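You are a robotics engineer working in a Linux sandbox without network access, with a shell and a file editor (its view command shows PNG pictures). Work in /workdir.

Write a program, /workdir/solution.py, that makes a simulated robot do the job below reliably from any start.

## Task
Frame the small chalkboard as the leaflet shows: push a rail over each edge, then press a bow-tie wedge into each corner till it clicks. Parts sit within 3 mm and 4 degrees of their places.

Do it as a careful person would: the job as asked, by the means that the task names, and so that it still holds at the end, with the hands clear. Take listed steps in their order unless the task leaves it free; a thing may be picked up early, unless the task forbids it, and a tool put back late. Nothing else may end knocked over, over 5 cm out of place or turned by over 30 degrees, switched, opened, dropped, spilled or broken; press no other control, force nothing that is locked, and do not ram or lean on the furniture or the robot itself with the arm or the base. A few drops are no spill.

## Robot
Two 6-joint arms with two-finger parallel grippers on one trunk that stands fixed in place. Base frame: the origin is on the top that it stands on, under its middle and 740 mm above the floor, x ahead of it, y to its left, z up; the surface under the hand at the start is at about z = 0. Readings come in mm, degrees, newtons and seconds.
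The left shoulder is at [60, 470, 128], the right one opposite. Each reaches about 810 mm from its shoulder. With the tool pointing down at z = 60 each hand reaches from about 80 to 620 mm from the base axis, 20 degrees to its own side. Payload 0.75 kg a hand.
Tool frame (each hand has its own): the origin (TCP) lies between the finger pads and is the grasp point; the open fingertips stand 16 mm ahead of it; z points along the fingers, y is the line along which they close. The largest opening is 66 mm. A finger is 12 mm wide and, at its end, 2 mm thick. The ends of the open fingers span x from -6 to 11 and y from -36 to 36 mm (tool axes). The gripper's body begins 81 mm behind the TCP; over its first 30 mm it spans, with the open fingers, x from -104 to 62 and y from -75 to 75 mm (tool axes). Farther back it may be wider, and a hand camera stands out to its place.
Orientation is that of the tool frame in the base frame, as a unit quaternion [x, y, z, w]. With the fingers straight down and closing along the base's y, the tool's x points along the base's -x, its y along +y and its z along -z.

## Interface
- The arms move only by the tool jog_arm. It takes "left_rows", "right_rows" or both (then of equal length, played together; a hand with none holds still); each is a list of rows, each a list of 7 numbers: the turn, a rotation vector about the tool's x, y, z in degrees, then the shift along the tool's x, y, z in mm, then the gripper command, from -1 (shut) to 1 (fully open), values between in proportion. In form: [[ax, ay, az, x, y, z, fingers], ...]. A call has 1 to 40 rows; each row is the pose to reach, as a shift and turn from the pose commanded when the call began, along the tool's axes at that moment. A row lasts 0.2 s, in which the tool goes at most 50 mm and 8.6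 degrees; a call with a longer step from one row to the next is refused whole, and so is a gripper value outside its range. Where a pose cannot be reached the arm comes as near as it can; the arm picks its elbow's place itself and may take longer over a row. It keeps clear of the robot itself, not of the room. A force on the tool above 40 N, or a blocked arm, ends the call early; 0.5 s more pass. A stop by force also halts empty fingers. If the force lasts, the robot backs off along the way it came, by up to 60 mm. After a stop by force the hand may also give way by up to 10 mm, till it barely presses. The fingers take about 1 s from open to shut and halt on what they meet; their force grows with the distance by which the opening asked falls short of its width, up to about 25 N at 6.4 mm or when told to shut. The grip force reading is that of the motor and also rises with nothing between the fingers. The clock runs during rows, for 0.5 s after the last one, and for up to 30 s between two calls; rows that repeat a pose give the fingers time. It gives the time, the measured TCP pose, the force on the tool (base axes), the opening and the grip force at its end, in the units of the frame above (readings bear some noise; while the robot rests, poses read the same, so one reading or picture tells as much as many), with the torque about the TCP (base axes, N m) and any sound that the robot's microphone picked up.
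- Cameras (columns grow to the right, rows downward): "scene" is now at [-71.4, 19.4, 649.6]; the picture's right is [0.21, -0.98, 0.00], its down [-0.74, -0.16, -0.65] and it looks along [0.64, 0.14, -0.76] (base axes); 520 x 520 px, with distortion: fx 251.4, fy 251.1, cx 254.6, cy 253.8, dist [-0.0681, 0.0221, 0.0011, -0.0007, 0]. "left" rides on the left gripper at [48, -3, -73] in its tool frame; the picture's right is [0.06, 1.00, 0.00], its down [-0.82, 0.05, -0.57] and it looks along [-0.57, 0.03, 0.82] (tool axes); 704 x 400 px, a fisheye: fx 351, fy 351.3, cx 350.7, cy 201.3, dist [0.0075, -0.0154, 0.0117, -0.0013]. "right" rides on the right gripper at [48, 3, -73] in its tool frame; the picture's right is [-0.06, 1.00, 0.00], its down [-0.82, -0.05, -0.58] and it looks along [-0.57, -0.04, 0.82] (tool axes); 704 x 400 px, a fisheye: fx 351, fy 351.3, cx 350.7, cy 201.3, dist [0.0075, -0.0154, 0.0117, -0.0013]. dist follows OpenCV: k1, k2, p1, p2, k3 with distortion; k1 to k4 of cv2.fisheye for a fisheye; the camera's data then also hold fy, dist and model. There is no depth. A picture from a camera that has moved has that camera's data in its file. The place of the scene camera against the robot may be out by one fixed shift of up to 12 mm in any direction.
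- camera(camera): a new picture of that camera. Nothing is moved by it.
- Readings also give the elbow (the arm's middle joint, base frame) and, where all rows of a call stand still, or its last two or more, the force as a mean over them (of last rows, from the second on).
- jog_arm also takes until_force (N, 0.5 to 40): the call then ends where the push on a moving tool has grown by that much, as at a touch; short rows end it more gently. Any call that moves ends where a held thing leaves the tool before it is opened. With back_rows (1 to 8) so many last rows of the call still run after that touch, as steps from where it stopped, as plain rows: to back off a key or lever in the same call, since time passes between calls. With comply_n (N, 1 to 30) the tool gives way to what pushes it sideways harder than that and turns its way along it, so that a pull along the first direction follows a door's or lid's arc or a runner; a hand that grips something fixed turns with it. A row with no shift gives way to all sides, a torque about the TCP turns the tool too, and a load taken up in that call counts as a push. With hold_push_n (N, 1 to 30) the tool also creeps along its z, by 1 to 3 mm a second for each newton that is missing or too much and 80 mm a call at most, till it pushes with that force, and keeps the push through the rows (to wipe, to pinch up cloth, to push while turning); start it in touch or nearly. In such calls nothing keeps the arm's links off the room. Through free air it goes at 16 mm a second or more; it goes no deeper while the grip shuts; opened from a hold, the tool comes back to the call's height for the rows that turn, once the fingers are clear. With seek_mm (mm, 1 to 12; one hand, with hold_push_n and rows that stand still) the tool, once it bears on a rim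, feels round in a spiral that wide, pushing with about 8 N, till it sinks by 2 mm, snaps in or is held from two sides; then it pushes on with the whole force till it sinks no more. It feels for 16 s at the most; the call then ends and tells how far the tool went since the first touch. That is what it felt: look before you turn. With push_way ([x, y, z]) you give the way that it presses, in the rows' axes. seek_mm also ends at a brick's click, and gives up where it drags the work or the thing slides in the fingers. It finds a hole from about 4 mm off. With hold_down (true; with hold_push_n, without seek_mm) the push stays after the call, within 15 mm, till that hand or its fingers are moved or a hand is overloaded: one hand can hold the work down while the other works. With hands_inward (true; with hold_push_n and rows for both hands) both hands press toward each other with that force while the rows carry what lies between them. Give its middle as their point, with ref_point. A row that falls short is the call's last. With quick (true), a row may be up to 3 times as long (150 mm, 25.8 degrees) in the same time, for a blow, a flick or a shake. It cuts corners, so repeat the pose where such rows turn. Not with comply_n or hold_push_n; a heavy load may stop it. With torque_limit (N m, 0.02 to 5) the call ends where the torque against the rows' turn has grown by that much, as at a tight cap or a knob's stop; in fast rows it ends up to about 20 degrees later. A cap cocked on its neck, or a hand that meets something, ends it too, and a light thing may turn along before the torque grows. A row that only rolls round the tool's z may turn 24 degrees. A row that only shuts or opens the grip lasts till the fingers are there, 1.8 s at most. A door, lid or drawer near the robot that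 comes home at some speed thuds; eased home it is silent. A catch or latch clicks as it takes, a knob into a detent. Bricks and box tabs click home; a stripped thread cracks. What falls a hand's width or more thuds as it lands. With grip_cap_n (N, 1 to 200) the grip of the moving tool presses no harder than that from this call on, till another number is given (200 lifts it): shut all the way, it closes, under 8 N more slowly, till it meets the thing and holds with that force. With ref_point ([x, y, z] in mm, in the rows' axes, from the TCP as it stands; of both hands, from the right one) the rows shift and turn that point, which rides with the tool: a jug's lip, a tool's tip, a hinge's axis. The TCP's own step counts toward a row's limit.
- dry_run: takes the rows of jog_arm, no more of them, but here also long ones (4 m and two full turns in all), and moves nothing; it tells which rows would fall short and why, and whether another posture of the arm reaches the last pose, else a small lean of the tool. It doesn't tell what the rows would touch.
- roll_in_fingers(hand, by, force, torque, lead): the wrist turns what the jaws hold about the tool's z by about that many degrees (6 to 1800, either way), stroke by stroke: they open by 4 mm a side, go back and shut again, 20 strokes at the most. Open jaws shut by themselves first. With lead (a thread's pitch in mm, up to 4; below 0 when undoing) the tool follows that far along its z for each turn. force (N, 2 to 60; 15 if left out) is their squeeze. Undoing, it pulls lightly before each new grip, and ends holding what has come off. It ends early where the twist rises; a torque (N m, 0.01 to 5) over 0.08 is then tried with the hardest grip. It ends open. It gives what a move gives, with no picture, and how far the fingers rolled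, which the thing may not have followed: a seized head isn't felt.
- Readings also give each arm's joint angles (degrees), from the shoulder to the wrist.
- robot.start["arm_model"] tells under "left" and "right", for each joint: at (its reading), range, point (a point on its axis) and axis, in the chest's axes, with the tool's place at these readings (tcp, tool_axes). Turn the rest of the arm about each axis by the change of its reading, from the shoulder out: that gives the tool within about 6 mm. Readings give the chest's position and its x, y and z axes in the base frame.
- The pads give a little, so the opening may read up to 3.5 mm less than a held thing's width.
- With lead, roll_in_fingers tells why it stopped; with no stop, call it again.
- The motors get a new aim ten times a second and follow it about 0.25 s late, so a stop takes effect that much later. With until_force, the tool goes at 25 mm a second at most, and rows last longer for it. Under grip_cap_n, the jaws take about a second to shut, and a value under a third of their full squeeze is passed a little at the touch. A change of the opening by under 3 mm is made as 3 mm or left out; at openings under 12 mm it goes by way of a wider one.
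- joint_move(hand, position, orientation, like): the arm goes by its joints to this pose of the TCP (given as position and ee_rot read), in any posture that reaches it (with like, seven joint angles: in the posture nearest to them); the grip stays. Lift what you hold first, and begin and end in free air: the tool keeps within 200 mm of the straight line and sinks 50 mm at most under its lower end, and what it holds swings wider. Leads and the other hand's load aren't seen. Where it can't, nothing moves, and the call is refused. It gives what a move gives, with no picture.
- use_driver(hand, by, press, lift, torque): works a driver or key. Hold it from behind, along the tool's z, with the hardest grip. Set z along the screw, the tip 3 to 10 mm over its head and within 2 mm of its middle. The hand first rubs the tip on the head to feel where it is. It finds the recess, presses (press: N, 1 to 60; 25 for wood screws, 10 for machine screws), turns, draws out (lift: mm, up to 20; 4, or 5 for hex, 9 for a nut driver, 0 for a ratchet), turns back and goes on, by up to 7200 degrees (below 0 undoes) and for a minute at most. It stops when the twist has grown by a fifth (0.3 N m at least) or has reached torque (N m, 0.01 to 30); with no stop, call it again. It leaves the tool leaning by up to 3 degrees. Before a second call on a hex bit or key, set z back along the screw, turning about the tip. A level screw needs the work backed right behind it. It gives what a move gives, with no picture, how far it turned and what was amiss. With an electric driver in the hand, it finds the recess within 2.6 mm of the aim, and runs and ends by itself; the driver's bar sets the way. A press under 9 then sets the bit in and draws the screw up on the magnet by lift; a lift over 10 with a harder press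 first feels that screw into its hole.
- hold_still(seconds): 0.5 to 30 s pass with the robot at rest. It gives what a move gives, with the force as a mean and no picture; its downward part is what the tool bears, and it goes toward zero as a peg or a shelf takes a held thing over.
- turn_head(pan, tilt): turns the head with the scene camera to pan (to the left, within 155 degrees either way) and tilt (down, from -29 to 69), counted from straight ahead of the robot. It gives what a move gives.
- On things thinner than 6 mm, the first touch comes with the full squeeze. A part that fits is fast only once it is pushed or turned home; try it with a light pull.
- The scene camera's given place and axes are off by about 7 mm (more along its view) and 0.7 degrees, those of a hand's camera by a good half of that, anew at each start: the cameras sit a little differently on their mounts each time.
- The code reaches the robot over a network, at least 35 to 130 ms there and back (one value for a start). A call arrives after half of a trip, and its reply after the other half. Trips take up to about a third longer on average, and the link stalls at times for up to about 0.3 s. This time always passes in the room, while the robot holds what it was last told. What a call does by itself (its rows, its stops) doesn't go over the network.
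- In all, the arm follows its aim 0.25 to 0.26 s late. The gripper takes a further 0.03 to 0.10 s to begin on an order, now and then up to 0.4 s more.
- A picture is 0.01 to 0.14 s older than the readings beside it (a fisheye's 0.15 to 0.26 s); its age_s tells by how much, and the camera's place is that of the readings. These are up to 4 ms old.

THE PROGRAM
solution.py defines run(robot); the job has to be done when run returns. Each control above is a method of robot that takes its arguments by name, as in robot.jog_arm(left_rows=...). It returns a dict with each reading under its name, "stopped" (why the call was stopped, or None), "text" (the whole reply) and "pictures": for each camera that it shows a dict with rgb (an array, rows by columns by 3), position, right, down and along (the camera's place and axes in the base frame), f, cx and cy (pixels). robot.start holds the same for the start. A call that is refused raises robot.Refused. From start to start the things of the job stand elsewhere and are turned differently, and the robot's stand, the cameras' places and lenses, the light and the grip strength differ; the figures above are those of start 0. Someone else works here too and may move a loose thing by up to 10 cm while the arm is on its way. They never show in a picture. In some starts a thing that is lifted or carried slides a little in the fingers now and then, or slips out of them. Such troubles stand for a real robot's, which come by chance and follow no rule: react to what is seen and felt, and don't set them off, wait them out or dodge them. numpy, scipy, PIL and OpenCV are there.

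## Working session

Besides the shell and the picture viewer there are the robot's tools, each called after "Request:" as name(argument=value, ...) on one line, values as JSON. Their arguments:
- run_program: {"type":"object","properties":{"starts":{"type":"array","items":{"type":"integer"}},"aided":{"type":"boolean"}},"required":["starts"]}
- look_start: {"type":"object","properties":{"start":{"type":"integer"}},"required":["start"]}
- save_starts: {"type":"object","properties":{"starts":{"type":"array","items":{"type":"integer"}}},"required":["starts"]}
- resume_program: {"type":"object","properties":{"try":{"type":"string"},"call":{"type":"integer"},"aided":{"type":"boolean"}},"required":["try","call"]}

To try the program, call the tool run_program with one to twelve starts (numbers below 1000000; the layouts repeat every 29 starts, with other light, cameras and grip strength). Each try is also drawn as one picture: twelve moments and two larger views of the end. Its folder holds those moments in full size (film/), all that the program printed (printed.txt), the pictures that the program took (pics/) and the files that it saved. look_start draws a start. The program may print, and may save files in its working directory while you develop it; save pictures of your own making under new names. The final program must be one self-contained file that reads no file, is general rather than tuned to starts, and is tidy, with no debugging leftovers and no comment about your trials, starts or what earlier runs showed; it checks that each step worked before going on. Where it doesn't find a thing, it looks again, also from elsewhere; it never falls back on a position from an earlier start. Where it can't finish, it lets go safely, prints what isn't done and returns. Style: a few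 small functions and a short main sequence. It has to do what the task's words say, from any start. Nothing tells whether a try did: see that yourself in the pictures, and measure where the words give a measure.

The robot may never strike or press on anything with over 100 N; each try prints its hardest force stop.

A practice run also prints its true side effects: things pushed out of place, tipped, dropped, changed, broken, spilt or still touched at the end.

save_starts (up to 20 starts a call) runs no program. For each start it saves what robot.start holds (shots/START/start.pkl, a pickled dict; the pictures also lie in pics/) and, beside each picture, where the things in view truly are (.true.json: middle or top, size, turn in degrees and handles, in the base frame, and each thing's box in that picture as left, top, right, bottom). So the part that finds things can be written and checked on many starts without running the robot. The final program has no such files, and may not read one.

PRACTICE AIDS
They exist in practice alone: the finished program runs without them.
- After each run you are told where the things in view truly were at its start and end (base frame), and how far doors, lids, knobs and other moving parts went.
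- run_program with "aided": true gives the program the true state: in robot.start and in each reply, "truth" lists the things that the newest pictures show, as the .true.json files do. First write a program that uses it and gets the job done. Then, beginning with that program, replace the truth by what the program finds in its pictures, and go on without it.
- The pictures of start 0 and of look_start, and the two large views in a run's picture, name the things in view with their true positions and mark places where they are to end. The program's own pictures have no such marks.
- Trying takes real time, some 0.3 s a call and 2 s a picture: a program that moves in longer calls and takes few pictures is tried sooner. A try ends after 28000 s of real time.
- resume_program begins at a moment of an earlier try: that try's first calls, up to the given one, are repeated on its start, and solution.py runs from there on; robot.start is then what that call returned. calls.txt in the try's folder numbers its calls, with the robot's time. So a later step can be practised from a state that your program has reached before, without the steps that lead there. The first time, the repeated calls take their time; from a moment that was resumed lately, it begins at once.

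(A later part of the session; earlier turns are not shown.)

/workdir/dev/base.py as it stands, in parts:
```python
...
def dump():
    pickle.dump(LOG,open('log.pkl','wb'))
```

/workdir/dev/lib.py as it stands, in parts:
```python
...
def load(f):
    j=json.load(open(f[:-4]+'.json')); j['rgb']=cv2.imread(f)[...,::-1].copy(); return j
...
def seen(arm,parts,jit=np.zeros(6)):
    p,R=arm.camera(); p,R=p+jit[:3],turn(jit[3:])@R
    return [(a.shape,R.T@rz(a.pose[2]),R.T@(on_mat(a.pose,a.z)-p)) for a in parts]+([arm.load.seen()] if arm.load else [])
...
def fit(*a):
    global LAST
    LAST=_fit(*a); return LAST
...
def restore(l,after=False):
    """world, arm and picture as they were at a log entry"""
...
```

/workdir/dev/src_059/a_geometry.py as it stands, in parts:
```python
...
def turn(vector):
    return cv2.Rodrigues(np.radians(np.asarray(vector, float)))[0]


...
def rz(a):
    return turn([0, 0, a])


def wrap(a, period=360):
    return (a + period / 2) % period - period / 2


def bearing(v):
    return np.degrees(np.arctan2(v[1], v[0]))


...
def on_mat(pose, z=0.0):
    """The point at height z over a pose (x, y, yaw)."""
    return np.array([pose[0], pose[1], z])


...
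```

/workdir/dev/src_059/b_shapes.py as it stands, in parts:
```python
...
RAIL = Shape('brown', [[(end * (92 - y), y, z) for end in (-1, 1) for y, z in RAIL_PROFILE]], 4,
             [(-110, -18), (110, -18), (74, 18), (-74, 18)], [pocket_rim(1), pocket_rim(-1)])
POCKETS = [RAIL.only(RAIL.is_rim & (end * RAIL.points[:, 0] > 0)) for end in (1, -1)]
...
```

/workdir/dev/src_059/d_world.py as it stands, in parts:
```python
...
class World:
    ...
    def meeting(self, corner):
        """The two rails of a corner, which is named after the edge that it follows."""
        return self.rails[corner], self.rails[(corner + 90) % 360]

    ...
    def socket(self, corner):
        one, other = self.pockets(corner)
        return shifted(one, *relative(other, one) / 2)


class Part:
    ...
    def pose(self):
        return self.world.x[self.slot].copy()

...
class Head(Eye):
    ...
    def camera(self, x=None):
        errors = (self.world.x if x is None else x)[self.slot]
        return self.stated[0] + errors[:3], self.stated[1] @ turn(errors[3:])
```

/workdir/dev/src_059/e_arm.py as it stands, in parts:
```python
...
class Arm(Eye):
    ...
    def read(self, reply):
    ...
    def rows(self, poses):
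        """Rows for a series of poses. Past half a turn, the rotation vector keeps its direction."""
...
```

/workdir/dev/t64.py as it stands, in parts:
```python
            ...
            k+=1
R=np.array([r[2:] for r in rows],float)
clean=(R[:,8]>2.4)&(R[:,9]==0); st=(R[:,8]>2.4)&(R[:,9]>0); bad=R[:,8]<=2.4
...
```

View /workdir/dev/m1.png

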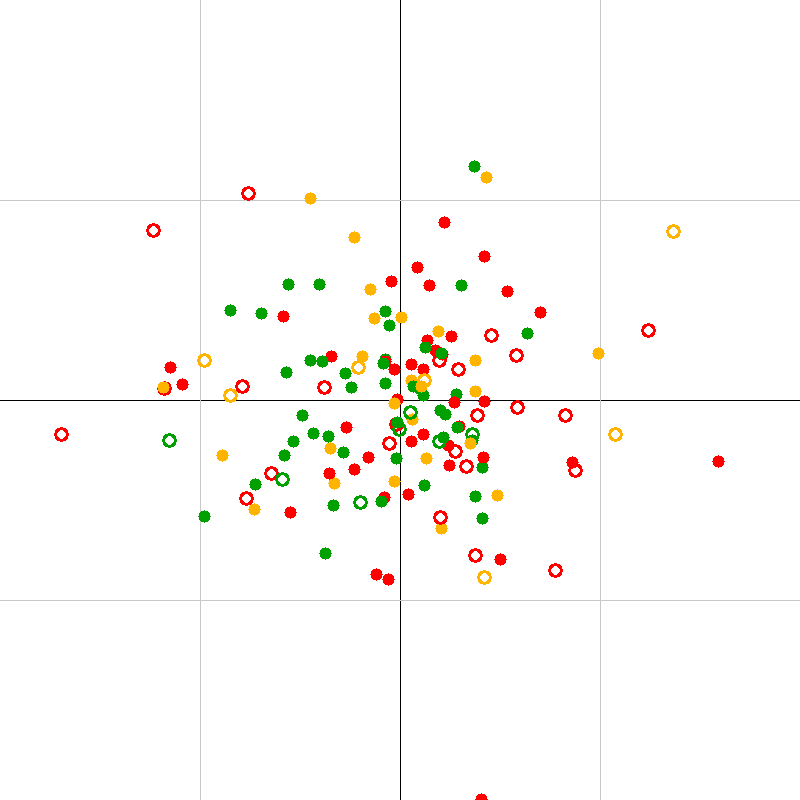

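```bash
cd /workdir; cat dev/lib.py; cat dev/q.py; ls -t dev/*.py | head -8
```

```text
import glob,json,pickle,os,sys
import os
for f in sorted(glob.glob('/workdir/src/[a-y]_*.py')): exec(compile(open(f).read(),f,'exec'))
np.set_printoptions(precision=2,suppress=True,linewidth=200)
SH=dict(B=BOARD,R=RAIL,W=WEDGE)
def load(f):
    j=json.load(open(f[:-4]+'.json')); j['rgb']=cv2.imread(f)[...,::-1].copy(); return j
class FakeRobot:
    def __init__(s,start): s.start=start
def overlay(picture,things,sc=1,gamma=.7,base=None):
    im=np.uint8(255*(picture.data['rgb'][...,::-1]/255.)**gamma) if base is None else cv2.cvtColor(np.uint8(255*np.nan_to_num(picture.maps[base]).clip(0,1)),cv2.COLOR_GRAY2BGR)
    im=cv2.resize(im,None,fx=sc,fy=sc,interpolation=cv2.INTER_CUBIC)
    for k,(shape,R,t) in enumerate(things):
        i=shape.outline(-R.T@t)
        for other,M,o in things[:k]+things[k+1:]: i&=~other.hides((shape.points@R.T+t-o)@M,-o@M)
        for u in picture.pixels(shape.points[i]@R.T+t):
            if np.isfinite(u).all() and abs(u).max()<2000: cv2.circle(im,np.int32(((u+.5)*sc-.5)*16),12,(0,0,255),-1,cv2.LINE_AA,4)
    m=cv2.resize(np.uint8(np.isnan(picture.maps['mat'])),None,fx=sc,fy=sc,interpolation=cv2.INTER_NEAREST); im[m>0,0]=np.minimum(im[m>0,0].astype(int)+70,255)
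    return im
def seen(arm,parts,jit=np.zeros(6)):
    p,R=arm.camera(); p,R=p+jit[:3],turn(jit[3:])@R
    return [(a.shape,R.T@rz(a.pose[2]),R.T@(on_mat(a.pose,a.z)-p)) for a in parts]+([arm.load.seen()] if arm.load else [])
_fit=fit
def fit(*a):
    global LAST
    LAST=_fit(*a); return LAST
def rundir(run): return sorted(glob.glob('/workdir/runs/%03d_start%s'%(int(str(run).split('/')[0]),(str(run)+'/*').split('/')[1])))[0]
def getlog(run):
    L=pickle.load(open(rundir(run)+'/log.pkl','rb'))
    for l in L:
        if 'data' in l: l['data']['rgb']=cv2.imdecode(l['data']['png'],1)[...,::-1].copy()
    return L
def start(n): return pickle.load(open(f'/workdir/shots/{n}/start.pkl','rb'))
def mkpart(W,nm,slot,z):
    p=Part.__new__(Part); p.world,p.shape,p.slot,p.z=W,SH[nm],slot,z; return p
def restore(l,after=False):
    """world, arm and picture as they were at a log entry"""
    W=World(FakeRobot(start(0))); A=getattr(W,l['arm']); A.read(l['reply'])
    P=Picture(l['data']); A.mount=A.mount[0],A.reading[1].T@P.R
    W.x=l['x'].copy(); W.cov=np.float64(l['cov']); parts=l['parts']; ld=l['load']; W.jit=np.zeros(6)
    if after and 'x1' in l: W.x=l['x1'][:-6].copy(); parts=l['parts1']; W.jit=l['x1'][-6:]
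    if after and 'load1' in l: ld=l['load1']
    W.parts=[mkpart(W,*p) for p in parts]
    W.board=[p for p in W.parts if p.shape is BOARD][0]
    if ld:
        A.load=Load.__new__(Load); A.load.arm,A.load.part,A.load.R,A.load.t=A,mkpart(W,ld[0],None,0),ld[1],ld[2]
    return W,A,A.picture(l['data'])
def unsnap(path):
    import io,zlib
    class U(pickle.Unpickler):
        def persistent_load(s,k): return globals()[k[1]]
    W,n=U(io.BytesIO(zlib.decompress(open(path,'rb').read()))).load(); W.room.free=np.float32(W.room.free); [p.__dict__.setdefault('tried',[]) for p in W.parts]; return W
def tell(arm,what):
    r=arm.robot.camera(camera='left'); p,R=arm.pose(); L=arm.load
    T=[t for t in r.get('truth',[]) if 'wedge' in t['name'] or 'rail' in t['name']]
    if L:
        mid=p+R@(L.t+L.R@L.part.shape.middle); t=min((t for t in T if 'wedge' in t['name']),key=lambda t:norm(t['centre']-mid))
        note('TRUTH',what,'believed',mid,'true',t['centre'],t['yaw'],t['tilt'],t['foot_top_z'],'d',t['centre']-mid,'F %.0f'%arm.force[2])
    if what=='start':
        for rail in arm.world.meeting(90):
            t=min((t for t in T if 'rail' in t['name']),key=lambda t:norm(t['centre'][:2]-rail.pose[:2])); note('TRUTH rail',rail.pose,t['centre'],t['yaw'])
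_bow2=Arm.bow
def bow2(self,*a):
    for _ in _bow2(self,*a):
        if self.load: tell(self,'bow')
        yield
Arm.bow=bow2
_sink=sink
def sink(arm,*a):
    tell(arm,'start'); r=_sink(arm,*a); tell(arm,'end'); return r
_take=take
def take(arm,*a):
    _take(arm,*a); tell(arm,'taken')
def main(robot):
    world=unsnap(robot); attempt(world,globals()[world.step[0]],world.step[1])
dev/t64.py
dev/t63.py
dev/snap.py
dev/q.py
dev/t62.py
dev/t61.py
dev/t60.py
dev/t55.py
```

```bash
cd /workdir/dev; cat > t65.py <<'E'
"""refit each insertion picture with a free camera"""
from lib import *
import re
from multiprocessing import Pool
def sinks(d):
    T=open(d+'/trace.txt').read().split('\n'); out=[]
    for i,l in enumerate(T):
        w=l.split()
        if len(w)<3: continue
        if w[1]=='insert': corner=int(w[3]); k=0
        if w[1]=='gaps': call=int(w[0])
        if w[1]=='sink':
            j=next((m for m in range(i,len(T)) if T[m].split()[1:2] in(['->'],['!!'])),None)
            if '->' not in T[j]: continue
            st=np.array([(s=='s',*map(float,p.split()),float(F)) for s,p,F in re.findall(r'(s?)\[([^\]]*)\] F(-?\d+)',T[j-1])])
            nx=next((T[m] for m in range(j,len(T)) if T[m].split()[1:2] in(['carry'],['fit_wedge'],['!!']) or 'snap' in T[m]),'')
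            tgt=np.array(re.findall(r'\[([^\]]*)\]',l)[1].split(),float)
            out.append(dict(call=call,corner=corner,k=k,st=st,depth=float(T[j].split()[2]),ok='snap' in nx,tgt=tgt)); k+=1
    return out
def one(d):
    try: L={l['call']:l for l in pickle.load(open(d+'/log.pkl','rb'))}
    except: return []
    res=[]
    for s in sinks(d):
        l=L[s['call']]; l['data']['rgb']=cv2.imdecode(l['data']['png'],1)[...,::-1].copy()
        W,A,P=restore(l,True)
        rails=[p for p in W.parts if p.shape is RAIL]
        for r in rails: W.rails[int(round(wrap(r.pose[2]-W.board.pose[2])/90)*90)%360]=r
        c=s['corner']; sock=W.socket(c); p0,R0=A.camera(); parts=list(W.meeting(c))+[r for r in rails if r not in W.meeting(c)]+[W.board]
        rest=[p for p in W.parts if p not in parts]; pivot=on_mat(sock,22)
        def cam(x): M=turn(x[3:6]); return pivot+M@(p0-pivot)+x[:3],M@R0
        def placed(x):
            p,R=cam(x); poses=[a.pose+dx for a,dx in zip(parts,x[6:].reshape(-1,3))]+[a.pose for a in rest]
            return [(a.shape,R.T@rz(q[2]),R.T@(on_mat(q,a.z)-p)) for a,q in zip(parts+rest,poses)]+[A.load.seen()]
        cov=np.diag(np.square([2,2,3,1,1,.5]+[1.2,1.2,.8]*5))
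        x,C,share,_=fit(P,placed,np.zeros(21),cov,6,5)
        def placed2(y):
            p,R=cam(x)
            return [(pocket,R.T@rz(a.pose[2]+dx[2]),R.T@(on_mat(a.pose[:2]+dx[:2]+sh)-p)) for pocket,a,dx,sh in zip(POCKETS,parts,x[6:].reshape(-1,3),y.reshape(2,2))]+[A.load.seen()]
        y,_,sh2,_=fit(P,placed2,np.zeros(4),np.eye(4),6,2)
        for a,dx,sh in zip(parts,x[6:].reshape(-1,3),y.reshape(2,2)): W.x[a.slot]+=dx+[*sh,0]
        s2=W.socket(c); p,R=cam(x); X=p0+R0@R.T@(on_mat(s2,22)-p)-pivot
        yaw=bearing(-A.pose()[1][:,0]); X=rz(-yaw)@X; tilt=rz(-yaw)@x[3:6]
        st=s['st']; m=next((n for n in range(len(st)) if st[n,4]>=4 and st[n,3]<26),len(st)-1)
        res.append((d[14:],s['call'],c,s['k'],yaw,*X,np.sqrt(C[2,2]),*tilt[:2],s2[2]-sock[2]-x[5],st[m,3],s['depth'],int(st[:,0].sum()),s['ok']))
    return res
if __name__=='__main__':
    ds=sorted(sum((glob.glob(f'/workdir/runs/{int(r):03d}_start*') for r in sys.argv[1:]),[]))
    with Pool(4) as pool: R=sum(pool.map(one,ds),[])
    pickle.dump(R,open('t65.pkl','wb'))
    for r in R: print('%-12s %4d c%3d k%d yaw%5.0f  back%5.1f side%5.1f z%5.1f (%.1f) tilt%5.1f%5.1f dyaw%5.1f | contact%5.1f depth%5.1f s%d %s'%r)
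E
nproc; OMP_NUM_THREADS=1 python t65.py 58 60
```

```text
2
058_start37   306 c270 k0 yaw -135  back  0.2 side -0.4 z -0.4 (1.7) tilt  0.1 -0.1 dyaw -0.0 | contact 21.2 depth  4.7 s1 True
058_start37   386 c  0 k0 yaw  -45  back  0.1 side -0.6 z -0.3 (1.4) tilt -0.1 -0.1 dyaw -0.0 | contact 17.4 depth  3.2 s0 True
058_start37   465 c 90 k0 yaw -135  back  0.5 side -0.4 z -1.2 (0.9) tilt -0.5  0.4 dyaw -0.2 | contact 23.4 depth -2.8 s0 False
058_start37   494 c 90 k1 yaw -134  back  0.4 side -0.4 z  0.2 (2.0) tilt -0.0  0.2 dyaw -0.0 | contact 23.3 depth -2.6 s0 False
058_start37   520 c 90 k2 yaw -134  back  0.5 side -0.3 z  0.2 (2.1) tilt -0.1  0.1 dyaw -0.1 | contact 22.9 depth -2.6 s1 False
058_start37   543 c 90 k3 yaw -135  back  0.5 side -0.8 z  0.1 (2.2) tilt  0.2  0.2 dyaw -0.1 | contact 22.5 depth -1.8 s1 False
058_start37   572 c 90 k4 yaw -135  back  0.2 side -0.5 z -0.1 (2.1) tilt -0.1  0.1 dyaw -0.1 | contact 17.7 depth  2.9 s0 True
058_start37   662 c180 k0 yaw  -45  back  0.2 side -0.6 z -0.8 (2.0) tilt -0.3  0.2 dyaw -0.1 | contact 17.2 depth  5.4 s0 True
058_start40   298 c270 k0 yaw   45  back  0.6 side  0.5 z -1.7 (1.0) tilt -0.1  0.4 dyaw  0.1 | contact 15.9 depth  4.7 s0 True
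058_start40   378 c  0 k0 yaw  -45  back  0.4 side  0.1 z -0.8 (1.2) tilt  0.1 -0.2 dyaw  0.1 | contact 21.6 depth -1.0 s1 False
058_start40   409 c  0 k1 yaw  -45  back  0.6 side  0.2 z -1.2 (1.3) tilt -0.1 -0.1 dyaw  0.1 | contact 15.1 depth  5.6 s0 True
058_start40   486 c 90 k0 yaw -135  back  0.7 side  0.2 z -0.4 (1.0) tilt -0.1  0.3 dyaw  0.1 | contact 16.9 depth  3.7 s0 True
058_start40   583 c180 k0 yaw  -44  back  0.2 side -0.1 z -0.3 (1.0) tilt -0.6  0.3 dyaw -0.2 | contact 16.4 depth  4.3 s0 True
058_start43   272 c270 k0 yaw   44  back  0.1 side -0.0 z  0.2 (2.0) tilt -0.0  0.0 dyaw  0.1 | contact 18.7 depth  6.3 s0 True
058_start43   379 c  0 k0 yaw  -46  back  0.5 side  0.0 z -1.5 (1.2) tilt -0.1 -0.2 dyaw -0.0 | contact 21.2 depth  4.1 s1 True
058_start43   466 c 90 k0 yaw -136  back  0.0 side  0.1 z -0.8 (0.9) tilt  0.2  0.0 dyaw  0.2 | contact 16.2 depth  4.5 s0 True
058_start43   546 c180 k0 yaw  -45  back  0.3 side -0.2 z -1.1 (0.9) tilt  0.2  0.2 dyaw  0.0 | contact 20.5 depth  3.3 s1 True
058_start44   260 c270 k0 yaw -136  back -0.0 side -0.1 z  0.6 (1.5) tilt -0.2 -0.1 dyaw -0.0 | contact 21.4 depth -0.9 s2 False
058_start44   283 c270 k1 yaw -135  back -0.2 side  0.0 z  0.4 (1.5) tilt -0.1 -0.1 dyaw -0.0 | contact 21.0 depth -0.3 s1 False
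058_start44   305 c270 k2 yaw -135  back -0.0 side  0.0 z  0.5 (1.5) tilt -0.1 -0.0 dyaw -0.1 | contact 21.3 depth -0.6 s3 False
058_start44   338 c270 k3 yaw -135  back -0.2 side -0.2 z  0.6 (1.5) tilt -0.1 -0.0 dyaw -0.0 | contact 21.5 depth  4.1 s1 True
058_start44   430 c  0 k0 yaw  -45  back  0.2 side  0.1 z -1.0 (1.7) tilt -0.2 -0.1 dyaw -0.0 | contact 17.1 depth  4.7 s0 True
058_start44   508 c 90 k0 yaw -136  back  0.5 side  0.0 z -2.5 (1.0) tilt -0.3  0.4 dyaw -0.0 | contact 17.9 depth  2.6 s0 True
058_start44   626 c180 k0 yaw  -45  back  0.2 side  0.2 z -0.7 (2.0) tilt -0.7  0.2 dyaw -0.1 | contact 21.3 depth  3.9 s1 True
058_start50   274 c270 k0 yaw   45  back -0.1 side -0.3 z -0.3 (1.2) tilt  0.0 -0.0 dyaw -0.1 | contact 16.5 depth  4.5 s0 True
058_start50   356 c  0 k0 yaw  -45  back  0.2 side -0.1 z -1.2 (1.4) tilt -0.0 -0.1 dyaw  0.1 | contact 18.2 depth  4.8 s0 True
058_start50   471 c 90 k0 yaw -135  back  0.0 side -0.1 z -0.6 (1.2) tilt  0.2  0.0 dyaw  0.2 | contact 16.5 depth  4.3 s0 True
058_start50   574 c180 k0 yaw  -45  back  0.4 side -0.1 z -1.9 (1.4) tilt  0.2  0.3 dyaw  0.1 | contact 15.6 depth  5.0 s0 True
058_start55   336 c270 k0 yaw   46  back  0.2 side  0.1 z -0.8 (0.9) tilt  0.0  0.1 dyaw  0.1 | contact 18.3 depth  5.4 s1 True
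058_start55   415 c  0 k0 yaw  -44  back -0.5 side  0.2 z  0.1 (1.0) tilt -0.1 -0.0 dyaw  0.0 | contact 16.3 depth  4.3 s0 True
058_start55   487 c 90 k0 yaw -134  back -0.3 side  0.3 z -0.2 (0.8) tilt -0.2  0.1 dyaw  0.0 | contact 16.3 depth  4.2 s0 True
058_start55   560 c180 k0 yaw  -44  back  0.0 side  0.2 z -0.0 (1.1) tilt -0.1  0.1 dyaw  0.0 | contact 25.0 depth -4.5 s0 False
058_start55   594 c180 k1 yaw  -44  back  0.0 side  0.2 z -0.5 (1.2) tilt  0.1  0.1 dyaw -0.0 | contact 22.4 depth -1.5 s1 False
058_start55   631 c180 k2 yaw  -44  back -0.1 side  0.4 z -0.6 (1.0) tilt -0.1  0.1 dyaw  0.1 | contact 22.8 depth -0.9 s4 False
058_start55   665 c180 k3 yaw  -44  back  0.1 side  0.5 z -0.2 (1.1) tilt -0.4 -0.0 dyaw -0.0 | contact 21.9 depth  4.7 s1 True
058_start56   286 c270 k0 yaw   45  back -1.0 side  0.3 z  0.9 (0.6) tilt  0.1 -0.1 dyaw  0.2 | contact 23.6 depth -1.7 s1 False
058_start56   309 c270 k1 yaw   46  back -0.6 side  0.3 z  0.7 (0.7) tilt -0.1 -0.0 dyaw  0.2 | contact 23.6 depth -3.0 s0 False
058_start56   335 c270 k2 yaw   46  back -0.8 side  0.5 z  1.2 (0.7) tilt  0.1 -0.1 dyaw  0.2 | contact 23.2 depth -2.6 s0 False
058_start56   360 c270 k3 yaw   46  back -0.6 side  0.4 z  0.5 (0.7) tilt -0.1 -0.1 dyaw  0.2 | contact 25.7 depth -0.5 s1 False
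058_start56   589 c270 k0 yaw   45  back  0.1 side  0.5 z -0.0 (1.6) tilt  0.1  0.1 dyaw -0.0 | contact 16.0 depth  4.8 s0 True
058_start56   659 c  0 k0 yaw  -45  back  1.3 side  0.5 z -2.5 (1.3) tilt -0.2 -0.4 dyaw  0.1 | contact 19.4 depth  8.3 s2 True
058_start56   742 c 90 k0 yaw -135  back  0.2 side  0.2 z -0.6 (1.9) tilt  0.1 -0.1 dyaw -0.0 | contact 20.0 depth  0.6 s2 False
058_start56   771 c 90 k1 yaw -135  back  0.6 side  0.3 z -0.3 (2.0) tilt  0.0 -0.0 dyaw -0.0 | contact 18.9 depth  1.6 s3 False
058_start56   881 c 90 k0 yaw -135  back  1.0 side  0.3 z -1.9 (0.9) tilt -0.0  0.5 dyaw -0.0 | contact 18.0 depth  2.6 s0 False
058_start56  1012 c 90 k0 yaw -135  back  1.1 side  0.5 z -2.2 (0.9) tilt  0.1  0.5 dyaw -0.0 | contact 18.8 depth  2.2 s3 False
058_start56  1196 c 90 k0 yaw -135  back  0.9 side  0.3 z -1.7 (0.9) tilt  0.0  0.5 dyaw  0.0 | contact 20.1 depth  0.9 s3 False
058_start56  1220 c 90 k1 yaw -135  back  0.9 side  0.4 z -2.0 (0.9) tilt -0.1  0.5 dyaw  0.1 | contact 19.8 depth  1.0 s4 False
058_start56  1244 c 90 k2 yaw -135  back  0.9 side  0.2 z -2.1 (1.1) tilt -0.5  0.6 dyaw  0.1 | contact 19.0 depth  5.0 s1 True
058_start56  1363 c180 k0 yaw  -46  back  0.1 side  0.1 z  0.0 (0.8) tilt  0.5 -0.0 dyaw  0.1 | contact 19.6 depth  1.1 s2 True
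058_start57   332 c270 k0 yaw   44  back -0.1 side -0.0 z -0.9 (1.2) tilt  0.2  0.1 dyaw -0.0 | contact 19.1 depth  5.1 s1 True
058_start57   405 c  0 k0 yaw  -45  back  0.6 side -0.2 z -1.9 (1.3) tilt -0.2 -0.4 dyaw  0.1 | contact 16.4 depth  4.4 s0 True
058_start57   491 c 90 k0 yaw -136  back -0.1 side  0.0 z -1.9 (1.1) tilt -0.1  0.2 dyaw  0.4 | contact 15.2 depth  5.4 s0 True
058_start57   608 c180 k0 yaw  -45  back  0.1 side  0.3 z -1.5 (1.2) tilt  0.1  0.2 dyaw  0.1 | contact 22.1 depth -0.8 s4 False
058_start57   645 c180 k1 yaw  -45  back  0.3 side  0.0 z -1.6 (1.1) tilt  0.2  0.2 dyaw  0.1 | contact 21.5 depth  4.9 s1 True
060_start29   277 c270 k0 yaw   45  back  0.4 side  0.1 z -0.6 (1.0) tilt  0.2  0.2 dyaw -0.0 | contact 15.5 depth  5.5 s0 True
060_start29   360 c  0 k0 yaw  -45  back  0.4 side  0.2 z  0.3 (1.0) tilt  0.1  0.1 dyaw  0.0 | contact 21.9 depth  3.5 s4 True
060_start29   514 c 90 k0 yaw -135  back  0.4 side  0.5 z -0.6 (0.8) tilt  0.0  0.1 dyaw  0.1 | contact 15.3 depth  5.5 s0 True
060_start29   626 c180 k0 yaw  -45  back  0.2 side  0.0 z  1.0 (2.1) tilt  0.1  0.0 dyaw  0.1 | contact 19.1 depth  4.2 s1 True
060_start30   264 c270 k0 yaw   44  back  0.4 side -0.0 z -1.5 (1.4) tilt  0.2  0.4 dyaw -0.1 | contact 16.4 depth  4.5 s0 True
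060_start30   325 c  0 k0 yaw  -46  back  0.4 side -0.3 z -0.6 (1.2) tilt -0.1 -0.2 dyaw  0.1 | contact 16.1 depth  5.1 s0 True
060_start30   418 c 90 k0 yaw -136  back  0.3 side -0.5 z -1.2 (1.2) tilt  0.3  0.2 dyaw -0.0 | contact 21.4 depth  4.0 s1 True
060_start30   511 c180 k0 yaw  -46  back  0.7 side -0.1 z -2.9 (1.1) tilt -0.2  0.6 dyaw  0.3 | contact 20.0 depth  3.1 s1 True
060_start31   299 c270 k0 yaw   45  back  0.1 side -0.0 z -0.7 (1.0) tilt  0.2  0.1 dyaw -0.1 | contact 19.6 depth  4.1 s1 True
060_start31   362 c  0 k0 yaw  -46  back  0.3 side -0.3 z -0.0 (1.8) tilt  0.0 -0.0 dyaw -0.0 | contact 21.2 depth  4.1 s1 True
060_start31   465 c 90 k0 yaw -135  back  0.2 side  0.2 z -0.7 (1.0) tilt  0.0  0.1 dyaw -0.1 | contact 16.8 depth  3.8 s0 True
060_start31   556 c180 k0 yaw  -45  back  0.2 side -0.0 z -0.0 (2.2) tilt -0.6  0.3 dyaw  0.2 | contact 17.2 depth  3.4 s0 True
060_start32   275 c270 k0 yaw   44  back  0.3 side -0.3 z -1.0 (1.1) tilt  0.2  0.1 dyaw -0.1 | contact 20.0 depth  4.9 s1 True
060_start32   378 c  0 k0 yaw  -45  back -0.1 side  0.1 z -0.6 (1.4) tilt -0.0 -0.1 dyaw  0.0 | contact 15.6 depth  5.0 s0 True
060_start32   436 c 90 k0 yaw -136  back  0.0 side  0.0 z -0.8 (0.8) tilt  0.2 -0.0 dyaw  0.1 | contact 21.5 depth -0.8 s2 False
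060_start32   461 c 90 k1 yaw -136  back -0.1 side -0.3 z -0.3 (0.9) tilt  0.2 -0.0 dyaw -0.0 | contact 19.6 depth  2.9 s1 True
060_start32   547 c180 k0 yaw  -46  back -0.2 side -0.3 z -0.8 (1.3) tilt  0.3 -0.0 dyaw -0.1 | contact 20.3 depth  3.2 s1 True
060_start33   303 c270 k0 yaw   46  back  0.2 side  0.1 z -0.5 (1.1) tilt  0.1  0.2 dyaw -0.1 | contact 15.9 depth  4.7 s0 True
060_start33   417 c  0 k0 yaw  -44  back  0.6 side -0.1 z  0.2 (1.5) tilt -0.1  0.0 dyaw  0.1 | contact 21.8 depth  4.7 s1 True
060_start33   483 c 90 k0 yaw -134  back  0.6 side  0.2 z  0.2 (1.8) tilt -0.0 -0.0 dyaw -0.1 | contact 16.3 depth  4.9 s0 True
060_start33   571 c180 k0 yaw  -44  back  0.5 side -0.1 z  0.3 (1.9) tilt  0.2  0.2 dyaw -0.1 | contact 16.4 depth  4.2 s0 True
060_start34   299 c270 k0 yaw   44  back -0.5 side  0.0 z  0.4 (1.3) tilt  0.2 -0.2 dyaw  0.0 | contact 16.0 depth  4.6 s0 True
060_start34   405 c  0 k0 yaw  -45  back -0.1 side  0.1 z -0.9 (2.2) tilt  0.1 -0.1 dyaw  0.0 | contact 16.5 depth  4.2 s0 True
060_start34   519 c 90 k0 yaw -135  back -0.1 side -0.2 z -0.8 (1.1) tilt  0.1  0.0 dyaw  0.1 | contact 20.5 depth  4.5 s1 True
060_start34   613 c180 k0 yaw  -45  back -0.1 side -0.1 z -0.6 (1.1) tilt -0.2 -0.1 dyaw  0.0 | contact 20.8 depth  0.3 s3 False
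060_start34   644 c180 k1 yaw  -45  back  0.0 side -0.1 z -1.0 (1.1) tilt -0.1  0.1 dyaw -0.3 | contact 20.2 depth  4.2 s2 True
060_start45   527 c270 k0 yaw   44  back  0.5 side  0.3 z -1.7 (1.8) tilt -0.2  0.4 dyaw  0.1 | contact 25.3 depth -4.5 s0 False
060_start45   553 c270 k1 yaw   44  back  0.5 side  0.2 z -0.9 (1.8) tilt  0.1  0.3 dyaw -0.1 | contact 20.7 depth  4.4 s0 True
060_start45   707 c  0 k0 yaw  -45  back  0.5 side -0.1 z -0.4 (1.3) tilt  0.1 -0.0 dyaw -0.1 | contact 17.8 depth  3.0 s0 True
060_start45   810 c 90 k0 yaw -134  back  0.9 side -0.5 z -1.4 (1.1) tilt -0.0  0.5 dyaw  0.0 | contact 20.3 depth  1.1 s4 False
060_start45   996 c 90 k0 yaw -135  back  1.1 side -0.1 z -0.5 (1.9) tilt -0.2  0.4 dyaw  0.1 | contact 20.2 depth  0.7 s2 False
060_start45  1026 c 90 k1 yaw -135  back  0.9 side -0.2 z  0.1 (2.0) tilt -0.3  0.4 dyaw  0.1 | contact 19.3 depth  1.6 s2 False
060_start45  1181 c 90 k0 yaw -137  back  1.4 side -0.3 z -2.2 (1.1) tilt -0.3  0.7 dyaw  0.1 | contact 20.1 depth  0.5 s3 False
060_start45  1205 c 90 k1 yaw -136  back  0.8 side -0.5 z  0.3 (2.1) tilt  0.1  0.3 dyaw  0.0 | contact 16.0 depth  4.5 s0 True
060_start45  1329 c180 k0 yaw  -47  back  0.1 side -0.3 z  0.2 (2.0) tilt  0.3  0.0 dyaw  0.0 | contact 17.8 depth  2.8 s0 True
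060_start85   333 c270 k0 yaw   45  back -0.1 side -0.2 z  0.4 (1.4) tilt -0.1  0.0 dyaw  0.1 | contact 22.9 depth -1.5 s4 False
060_start85   361 c270 k1 yaw   45  back -0.0 side -0.1 z  0.1 (1.2) tilt  0.0  0.0 dyaw -0.2 | contact 23.1 depth -1.5 s1 False
060_start85   380 c270 k2 yaw   45  back  0.0 side  0.1 z -0.2 (1.0) tilt  0.1  0.0 dyaw -0.1 | contact 23.3 depth -2.0 s1 False
060_start85   412 c270 k3 yaw   45  back  0.2 side -0.3 z  0.2 (1.5) tilt  0.1 -0.0 dyaw -0.0 | contact 24.2 depth -3.4 s0 False
060_start85   456 c270 k4 yaw   44  back  0.2 side -0.1 z  0.2 (2.8) tilt -0.0 -0.0 dyaw -0.0 | contact 24.0 depth -2.6 s0 False
060_start85   587 c270 k0 yaw   45  back  0.2 side -0.0 z -0.2 (1.1) tilt  0.0  0.1 dyaw -0.2 | contact 21.5 depth -0.8 s1 False
060_start85   604 c270 k1 yaw   44  back  0.2 side -0.2 z  0.1 (1.6) tilt  0.1  0.0 dyaw  0.0 | contact 18.3 depth  3.5 s0 True
060_start85   687 c  0 k0 yaw  -45  back  0.1 side  0.3 z -0.2 (1.3) tilt  0.0 -0.1 dyaw -0.1 | contact 19.9 depth  6.9 s0 True
060_start85   752 c 90 k0 yaw -135  back -0.1 side  0.1 z -0.1 (2.4) tilt  0.1  0.1 dyaw -0.2 | contact 18.7 depth  2.9 s0 True
060_start85   850 c180 k0 yaw  -45  back  1.4 side -0.2 z -4.2 (0.9) tilt  0.1  0.9 dyaw  0.1 | contact 19.4 depth  1.3 s1 False
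060_start85   942 c180 k0 yaw  -46  back  0.8 side  0.0 z -3.0 (0.9) tilt  0.1  0.7 dyaw  0.0 | contact 20.4 depth  4.0 s1 True
```

```bash
cd /workdir/dev; cat > t66.py <<'E'
import pickle,re,numpy as np,cv2
R=pickle.load(open('t65.pkl','rb')); rows=[]
for r in R:
    if not r[-1]: continue
    T=open('/workdir/runs/'+r[0]+'/trace.txt').read().split('\n')
    i=next(i for i,l in enumerate(T) if l.split()[:1] and int(l.split()[0])>r[1] and 'snap' in l)
    st=np.array([(*map(float,p.split()),float(F)) for s,p,F in re.findall(r'(s?)\[([^\]]*)\] F(-?\d+)',T[i+1])])
    c=st[np.argmax((st[:,3]>=5)&(st[:,2]<33))]
    rows.append((r[2],r[7],r[8],c[2],st[-1,2],st[-1,3]))
A=np.array(rows); np.set_printoptions(precision=2,suppress=True)
for name,m in ('all',A[:,2]<9),('sharp',A[:,2]<1.45),('vague',A[:,2]>=1.45):
    for k in 3,4: print(name,m.sum(),k,'fit',np.polyfit(A[m,1],A[m,k],1),'r %.2f'%np.corrcoef(A[m,1],A[m,k])[0,1],'sd %.2f'%A[m,k].std())
for c in 270,0,90,180: m=A[:,0]==c; print(c,A[m].mean(0),A[m].std(0))
im=np.full((700,700,3),255,np.uint8)
for k in range(-5,6): cv2.line(im,(420+70*k,0),(420+70*k,700),(200*(k!=0),)*3); cv2.line(im,(0,280+70*k),(700,280+70*k),(200*(k!=0),)*3)
for a in A: cv2.circle(im,(int(420+70*a[1]),int(280-70*(a[4]-27))),6,{270:(255,0,0),0:(0,160,0),90:(0,0,255),180:(200,0,200)}[a[0]],-1 if a[2]<1.45 else 2)
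cv2.imwrite('m1.png',im)
E
python t66.py
```

```text
all 64 3 fit [ 0.46 26.8 ] r 0.31 sd 1.24
all 64 4 fit [ 0.2  25.18] r 0.19 sd 0.86
sharp 44 3 fit [ 0.68 27.11] r 0.40 sd 1.37
sharp 44 4 fit [ 0.17 25.11] r 0.18 sd 0.78
vague 20 3 fit [-0.   26.52] r -0.00 sd 0.90
vague 20 4 fit [ 0.02 25.27] r 0.01 sd 0.96
270 [270.    -0.51   1.32  26.49  25.27  17.44] [0.   0.63 0.32 0.47 0.45 4.7 ]
0 [ 0.   -0.72  1.4  26.49 24.84 15.44] [0.   0.77 0.28 1.67 0.87 3.87]
90 [90.   -0.74  1.28 26.2  24.94 14.62] [0.   0.79 0.5  1.2  1.25 5.46]
180 [180.    -0.8    1.43  26.74  25.12  16.12] [0.   1.08 0.48 1.26 0.54 3.89]
```

View /workdir/dev/m1.png

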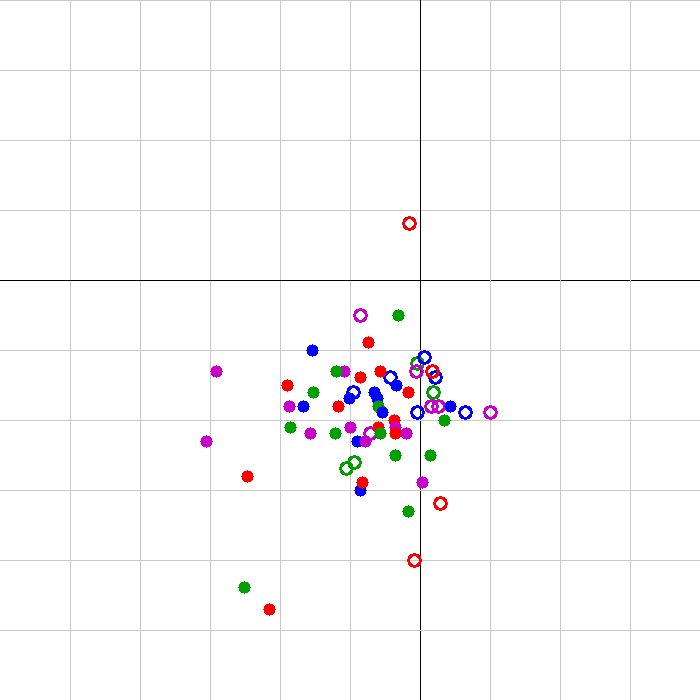

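```bash
cd /workdir; grep -E "TRUTH|load|sink|bow|easiest|-> \(" runs/059*/trace.txt | cut -c1-220 | head -50; grep -l "TRUTH\|truth" runs/*/trace.txt
```

```text
727      easiest <10> W[408. -43.  12.] 16 14
729       -> (left [ 0.    8.85 21.66]y90l-20s0 [460.41 219.11 134.76]) 0.0s
740      TRUTH taken believed [409.03 -31.19  50.81] true [404.0, -33.0, 51.0] 140.0 0 [44.0, 58.0] d [-5.03 -1.81  0.19] F -1
741      load [0.76 0.75] [-1.03 -0.12  4.34 -0.04 -0.92  0.07] w 26.9
744        load [0.82 0.75] [-0.84  0.04  2.12  0.03 -0.1  -0.06] w 26.9
746      TRUTH start believed [460.84 216.93  40.36] true [455.0, 216.0, 42.0] -90.0 1 [35.0, 49.0] d [-5.84 -0.93  1.64] F -1
746      TRUTH rail [462.99 127.53  90.36] [457.0, 126.0, 11.0] 90.0
746      TRUTH rail [ 369.41  220.56 -180.8 ] [363.0, 220.0, 11.0] 179.0
746      sink left [ 0.57  0.02 25.26] [459.9  217.41  20.6 ]
751        TRUTH bow believed [461.82 215.43  40.53] true [456.0, 214.0, 43.0] -91.0 2 [35.0, 50.0] d [-5.82 -1.43  2.47] F 1
753        TRUTH bow believed [461.78 216.1   39.43] true [456.0, 215.0, 41.0] -91.0 2 [34.0, 49.0] d [-5.78 -1.1   1.57] F 1
755        TRUTH bow believed [461.75 216.2   38.61] true [456.0, 215.0, 40.0] -91.0 2 [33.0, 48.0] d [-5.75 -1.2   1.39] F 1
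757        TRUTH bow believed [460.86 216.99  36.4 ] true [455.0, 216.0, 38.0] -91.0 1 [31.0, 45.0] d [-5.86 -0.99  1.6 ] F -1
761        TRUTH bow believed [460.56 216.42  33.55] true [455.0, 215.0, 35.0] -91.0 1 [28.0, 43.0] d [-5.56 -1.42  1.45] F 2
763        TRUTH bow believed [460.61 217.42  32.15] true [455.0, 216.0, 34.0] -90.0 1 [27.0, 41.0] d [-5.61 -1.42  1.85] F -1
765        TRUTH bow believed [460.28 217.45  31.15] true [455.0, 216.0, 33.0] -90.0 1 [26.0, 40.0] d [-5.28 -1.45  1.85] F 0
767        TRUTH bow believed [459.79 217.95  27.94] true [454.0, 217.0, 30.0] -90.0 1 [23.0, 37.0] d [-5.79 -0.95  2.06] F -0
769        TRUTH bow believed [459.79 217.85  27.94] true [454.0, 217.0, 30.0] -90.0 1 [23.0, 37.0] d [-5.79 -0.85  2.06] F 1
771        TRUTH bow believed [460.   217.51  27.43] true [454.0, 216.0, 29.0] -90.0 1 [22.0, 37.0] d [-6.   -1.51  1.57] F 2
773        TRUTH bow believed [459.55 217.77  26.52] true [454.0, 217.0, 28.0] -90.0 2 [21.0, 36.0] d [-5.55 -0.77  1.48] F 3
775        TRUTH bow believed [459.55 217.77  26.52] true [454.0, 217.0, 28.0] -90.0 2 [21.0, 36.0] d [-5.55 -0.77  1.48] F 7
778        TRUTH bow believed [459.26 217.9   23.18] true [454.0, 217.0, 25.0] -90.0 1 [18.0, 33.0] d [-5.26 -0.9   1.82] F 3
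778        . bow [0.2 0.3 31.6] F1 [-0.4 0.8 29.4] F-1 [-0.3 -0.1 26.5] F2 [-0.1 0.7 25.2] F-1 [-0.2 0.6 24.2] F0 [-0.2 0.7 20.9] F-0 [-0.2 0.6 20.9] F1 [0.1 0.1 20.4] F2 [-0.3 0.3 19.5] F3 [-0.3 0.3 19.5] F7 s[0.2 -0.4 
780      TRUTH end believed [459.04 218.23  23.08] true [454.0, 217.0, 25.0] -90.0 1 [18.0, 32.0] d [-5.04 -1.23  1.92] F 2
804      . bow [-1.1 0.1 29.5] F-0 [-0.9 0.1 29.3] F1 [-1.3 0.3 25.2] F0 [-1.4 0.1 24.4] F2 [-1.1 -0.1 23.7] F3 [-1.0 -0.1 23.6] F6 [-0.5 -0.6 23.3] F10 [-0.5 -0.6 23.2] F10 [-0.3 -0.8 23.0] F16 [-0.2 -0.8 23.0] F16 [-0.
runs/011_start0/trace.txt
runs/012_start0/trace.txt
runs/014_start0/trace.txt
runs/015_start0/trace.txt
runs/023_start0/trace.txt
runs/031_start0/trace.txt
runs/033_start0/trace.txt
runs/059_start56/trace.txt
```

```bash
cd /workdir/dev; python - <<'E'
import re
s=open('t64.py').read()
s=s[:s.index('R=np.array([r[2:]')]+'''
last=None
for i,r in enumerate(rows):
    series=r[3]>0 or r[10]<2.7 or i+1<len(rows) and rows[i+1][3]>0
    if series: print('%-12s %4d c%3d k%d yaw%5.0f l%3d  rim back%5.1f side%5.1f  end back%5.1f side%5.1f depth%5.1f s%d z%5.1f'%r)
'''
open('t67.py','w').write(s)
E
python t67.py 58 60
```

```text
058_start37   466 c 90 k0 yaw -135 l  0  rim back  0.1 side  0.6  end back -0.1 side  1.1 depth -2.8 s0 z 23.4
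058_start37   495 c 90 k1 yaw -135 l  0  rim back  0.2 side  0.2  end back  0.1 side  0.7 depth -2.6 s0 z 23.3
058_start37   521 c 90 k2 yaw -135 l  0  rim back  0.9 side -0.1  end back  0.5 side  1.0 depth -2.6 s1 z 22.9
058_start37   544 c 90 k3 yaw -135 l  0  rim back -1.2 side  0.8  end back -1.0 side  0.9 depth -1.8 s1 z 22.5
058_start37   573 c 90 k4 yaw -135 l  0  rim back -0.0 side -0.1  end back -0.3 side  0.7 depth  2.9 s0 z 20.2
058_start40   379 c  0 k0 yaw  -45 l 10  rim back  0.8 side -0.3  end back  2.5 side -0.4 depth -1.0 s1 z 21.6
058_start40   410 c  0 k1 yaw  -45 l 10  rim back -0.2 side -0.5  end back  0.6 side -0.4 depth  5.6 s0 z 21.4
058_start44   261 c270 k0 yaw -135 l-20  rim back -0.1 side  0.2  end back -0.8 side  0.6 depth -0.9 s2 z 21.4
058_start44   284 c270 k1 yaw -135 l-20  rim back -0.8 side  1.1  end back -1.3 side  1.0 depth -0.3 s1 z 21.0
058_start44   306 c270 k2 yaw -135 l-20  rim back -1.6 side -0.1  end back -1.7 side  0.4 depth -0.6 s3 z 21.3
058_start44   339 c270 k3 yaw -135 l-20  rim back  1.4 side  0.9  end back  1.0 side  1.3 depth  4.1 s1 z 21.5
058_start44   509 c 90 k0 yaw -135 l  0  rim back  0.4 side -0.2  end back  0.3 side  0.7 depth  2.6 s0 z 19.7
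058_start55   561 c180 k0 yaw  -44 l  0  rim back  0.0 side  0.0  end back  0.2 side  0.1 depth -4.5 s0 z 25.0
058_start55   595 c180 k1 yaw  -44 l  0  rim back  0.4 side -0.1  end back  0.4 side -0.1 depth -1.5 s1 z 22.4
058_start55   632 c180 k2 yaw  -44 l  0  rim back  0.6 side -0.1  end back  1.1 side  0.1 depth -0.9 s4 z 22.8
058_start55   666 c180 k3 yaw  -44 l  0  rim back -1.0 side  0.2  end back -0.4 side -0.1 depth  4.7 s1 z 21.9
058_start56   287 c270 k0 yaw   46 l 30  rim back -0.6 side -0.6  end back -1.0 side -1.0 depth -1.7 s1 z 23.6
058_start56   310 c270 k1 yaw   46 l 30  rim back -0.1 side -0.2  end back -0.1 side -0.4 depth -3.0 s0 z 23.6
058_start56   336 c270 k2 yaw   46 l 30  rim back  0.9 side -0.4  end back  0.9 side -0.4 depth -2.6 s0 z 23.2
058_start56   361 c270 k3 yaw   46 l 30  rim back -2.5 side -0.6  end back -3.2 side -0.7 depth -0.5 s1 z 25.7
058_start56   743 c 90 k0 yaw -135 l-20  rim back -0.4 side  0.2  end back -1.4 side -0.3 depth  0.6 s2 z 20.9
058_start56   772 c 90 k1 yaw -135 l-20  rim back -0.6 side -0.4  end back -1.4 side  0.4 depth  1.6 s3 z 18.9
058_start56   882 c 90 k0 yaw -135 l  0  rim back  0.4 side -0.6  end back  0.6 side -0.8 depth  2.6 s0 z 21.3
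058_start56  1013 c 90 k0 yaw -135 l  0  rim back  0.1 side  0.6  end back -0.1 side  1.3 depth  2.2 s3 z 20.8
058_start56  1197 c 90 k0 yaw -135 l  0  rim back -0.0 side  0.6  end back -0.1 side  1.4 depth  0.9 s3 z 20.1
058_start56  1221 c 90 k1 yaw -135 l  0  rim back  0.4 side -0.8  end back -0.0 side  0.8 depth  1.0 s4 z 21.0
058_start56  1245 c 90 k2 yaw -135 l  0  rim back  1.1 side -0.1  end back  1.1 side  0.8 depth  5.0 s1 z 21.4
058_start56  1364 c180 k0 yaw  -46 l  0  rim back -0.0 side  0.1  end back  0.8 side  0.4 depth  1.1 s2 z 21.2
058_start57   609 c180 k0 yaw  -45 l  0  rim back  0.3 side -0.1  end back  1.5 side  0.4 depth -0.8 s4 z 22.1
058_start57   646 c180 k1 yaw  -45 l  0  rim back -0.8 side -0.0  end back -0.0 side  0.3 depth  4.9 s1 z 21.5
060_start32   437 c 90 k0 yaw -136 l  0  rim back  0.1 side -0.5  end back -0.8 side  0.6 depth -0.8 s2 z 21.5
060_start32   462 c 90 k1 yaw -136 l  0  rim back -0.1 side  0.1  end back -0.4 side  0.1 depth  2.9 s1 z 20.1
060_start34   614 c180 k0 yaw  -45 l  0  rim back -0.6 side  0.4  end back  0.2 side  0.8 depth  0.3 s3 z 20.9
060_start34   645 c180 k1 yaw  -45 l  0  rim back  0.1 side  0.1  end back  1.1 side -0.2 depth  4.2 s2 z 20.9
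060_start45   528 c270 k0 yaw   44 l  0  rim back -0.1 side -0.5  end back -0.5 side -1.1 depth -4.5 s0 z 25.3
060_start45   554 c270 k1 yaw   44 l  0  rim back  0.1 side -0.1  end back -0.1 side -0.4 depth  4.4 s0 z 21.0
060_start45   811 c 90 k0 yaw -134 l  0  rim back -0.2 side -0.4  end back -0.2 side  1.6 depth  1.1 s4 z 21.2
060_start45   997 c 90 k0 yaw -135 l  0  rim back -1.1 side  0.1  end back -0.9 side  0.6 depth  0.7 s2 z 20.3
060_start45  1027 c 90 k1 yaw -135 l  0  rim back  0.1 side -0.6  end back  0.1 side  0.5 depth  1.6 s2 z 21.4
060_start45  1182 c 90 k0 yaw -137 l  0  rim back  0.3 side  0.3  end back  0.0 side  1.8 depth  0.5 s3 z 20.6
060_start45  1206 c 90 k1 yaw -137 l  0  rim back  0.2 side -0.2  end back  0.4 side  0.7 depth  4.5 s0 z 20.8
060_start85   334 c270 k0 yaw   45 l  0  rim back  0.6 side  0.6  end back -0.5 side -1.1 depth -1.5 s4 z 22.9
060_start85   362 c270 k1 yaw   45 l  0  rim back  0.3 side  0.1  end back -0.6 side -1.1 depth -1.5 s1 z 23.1
060_start85   381 c270 k2 yaw   45 l  0  rim back  0.6 side  0.2  end back -0.7 side -0.8 depth -2.0 s1 z 23.3
060_start85   413 c270 k3 yaw   45 l  0  rim back -0.7 side  0.1  end back -0.9 side -0.1 depth -3.4 s0 z 24.2
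060_start85   457 c270 k4 yaw   45 l  0  rim back  0.4 side -0.4  end back -0.4 side -1.3 depth -2.6 s0 z 24.0
060_start85   588 c270 k0 yaw   45 l  0  rim back  0.3 side  0.0  end back  0.3 side  0.3 depth -0.8 s1 z 21.5
060_start85   605 c270 k1 yaw   45 l  0  rim back -0.6 side -0.4  end back -0.7 side -0.1 depth  3.5 s0 z 20.7
060_start85   851 c180 k0 yaw  -45 l  0  rim back  0.4 side -0.3  end back  0.6 side -0.2 depth  1.3 s1 z 20.7
```

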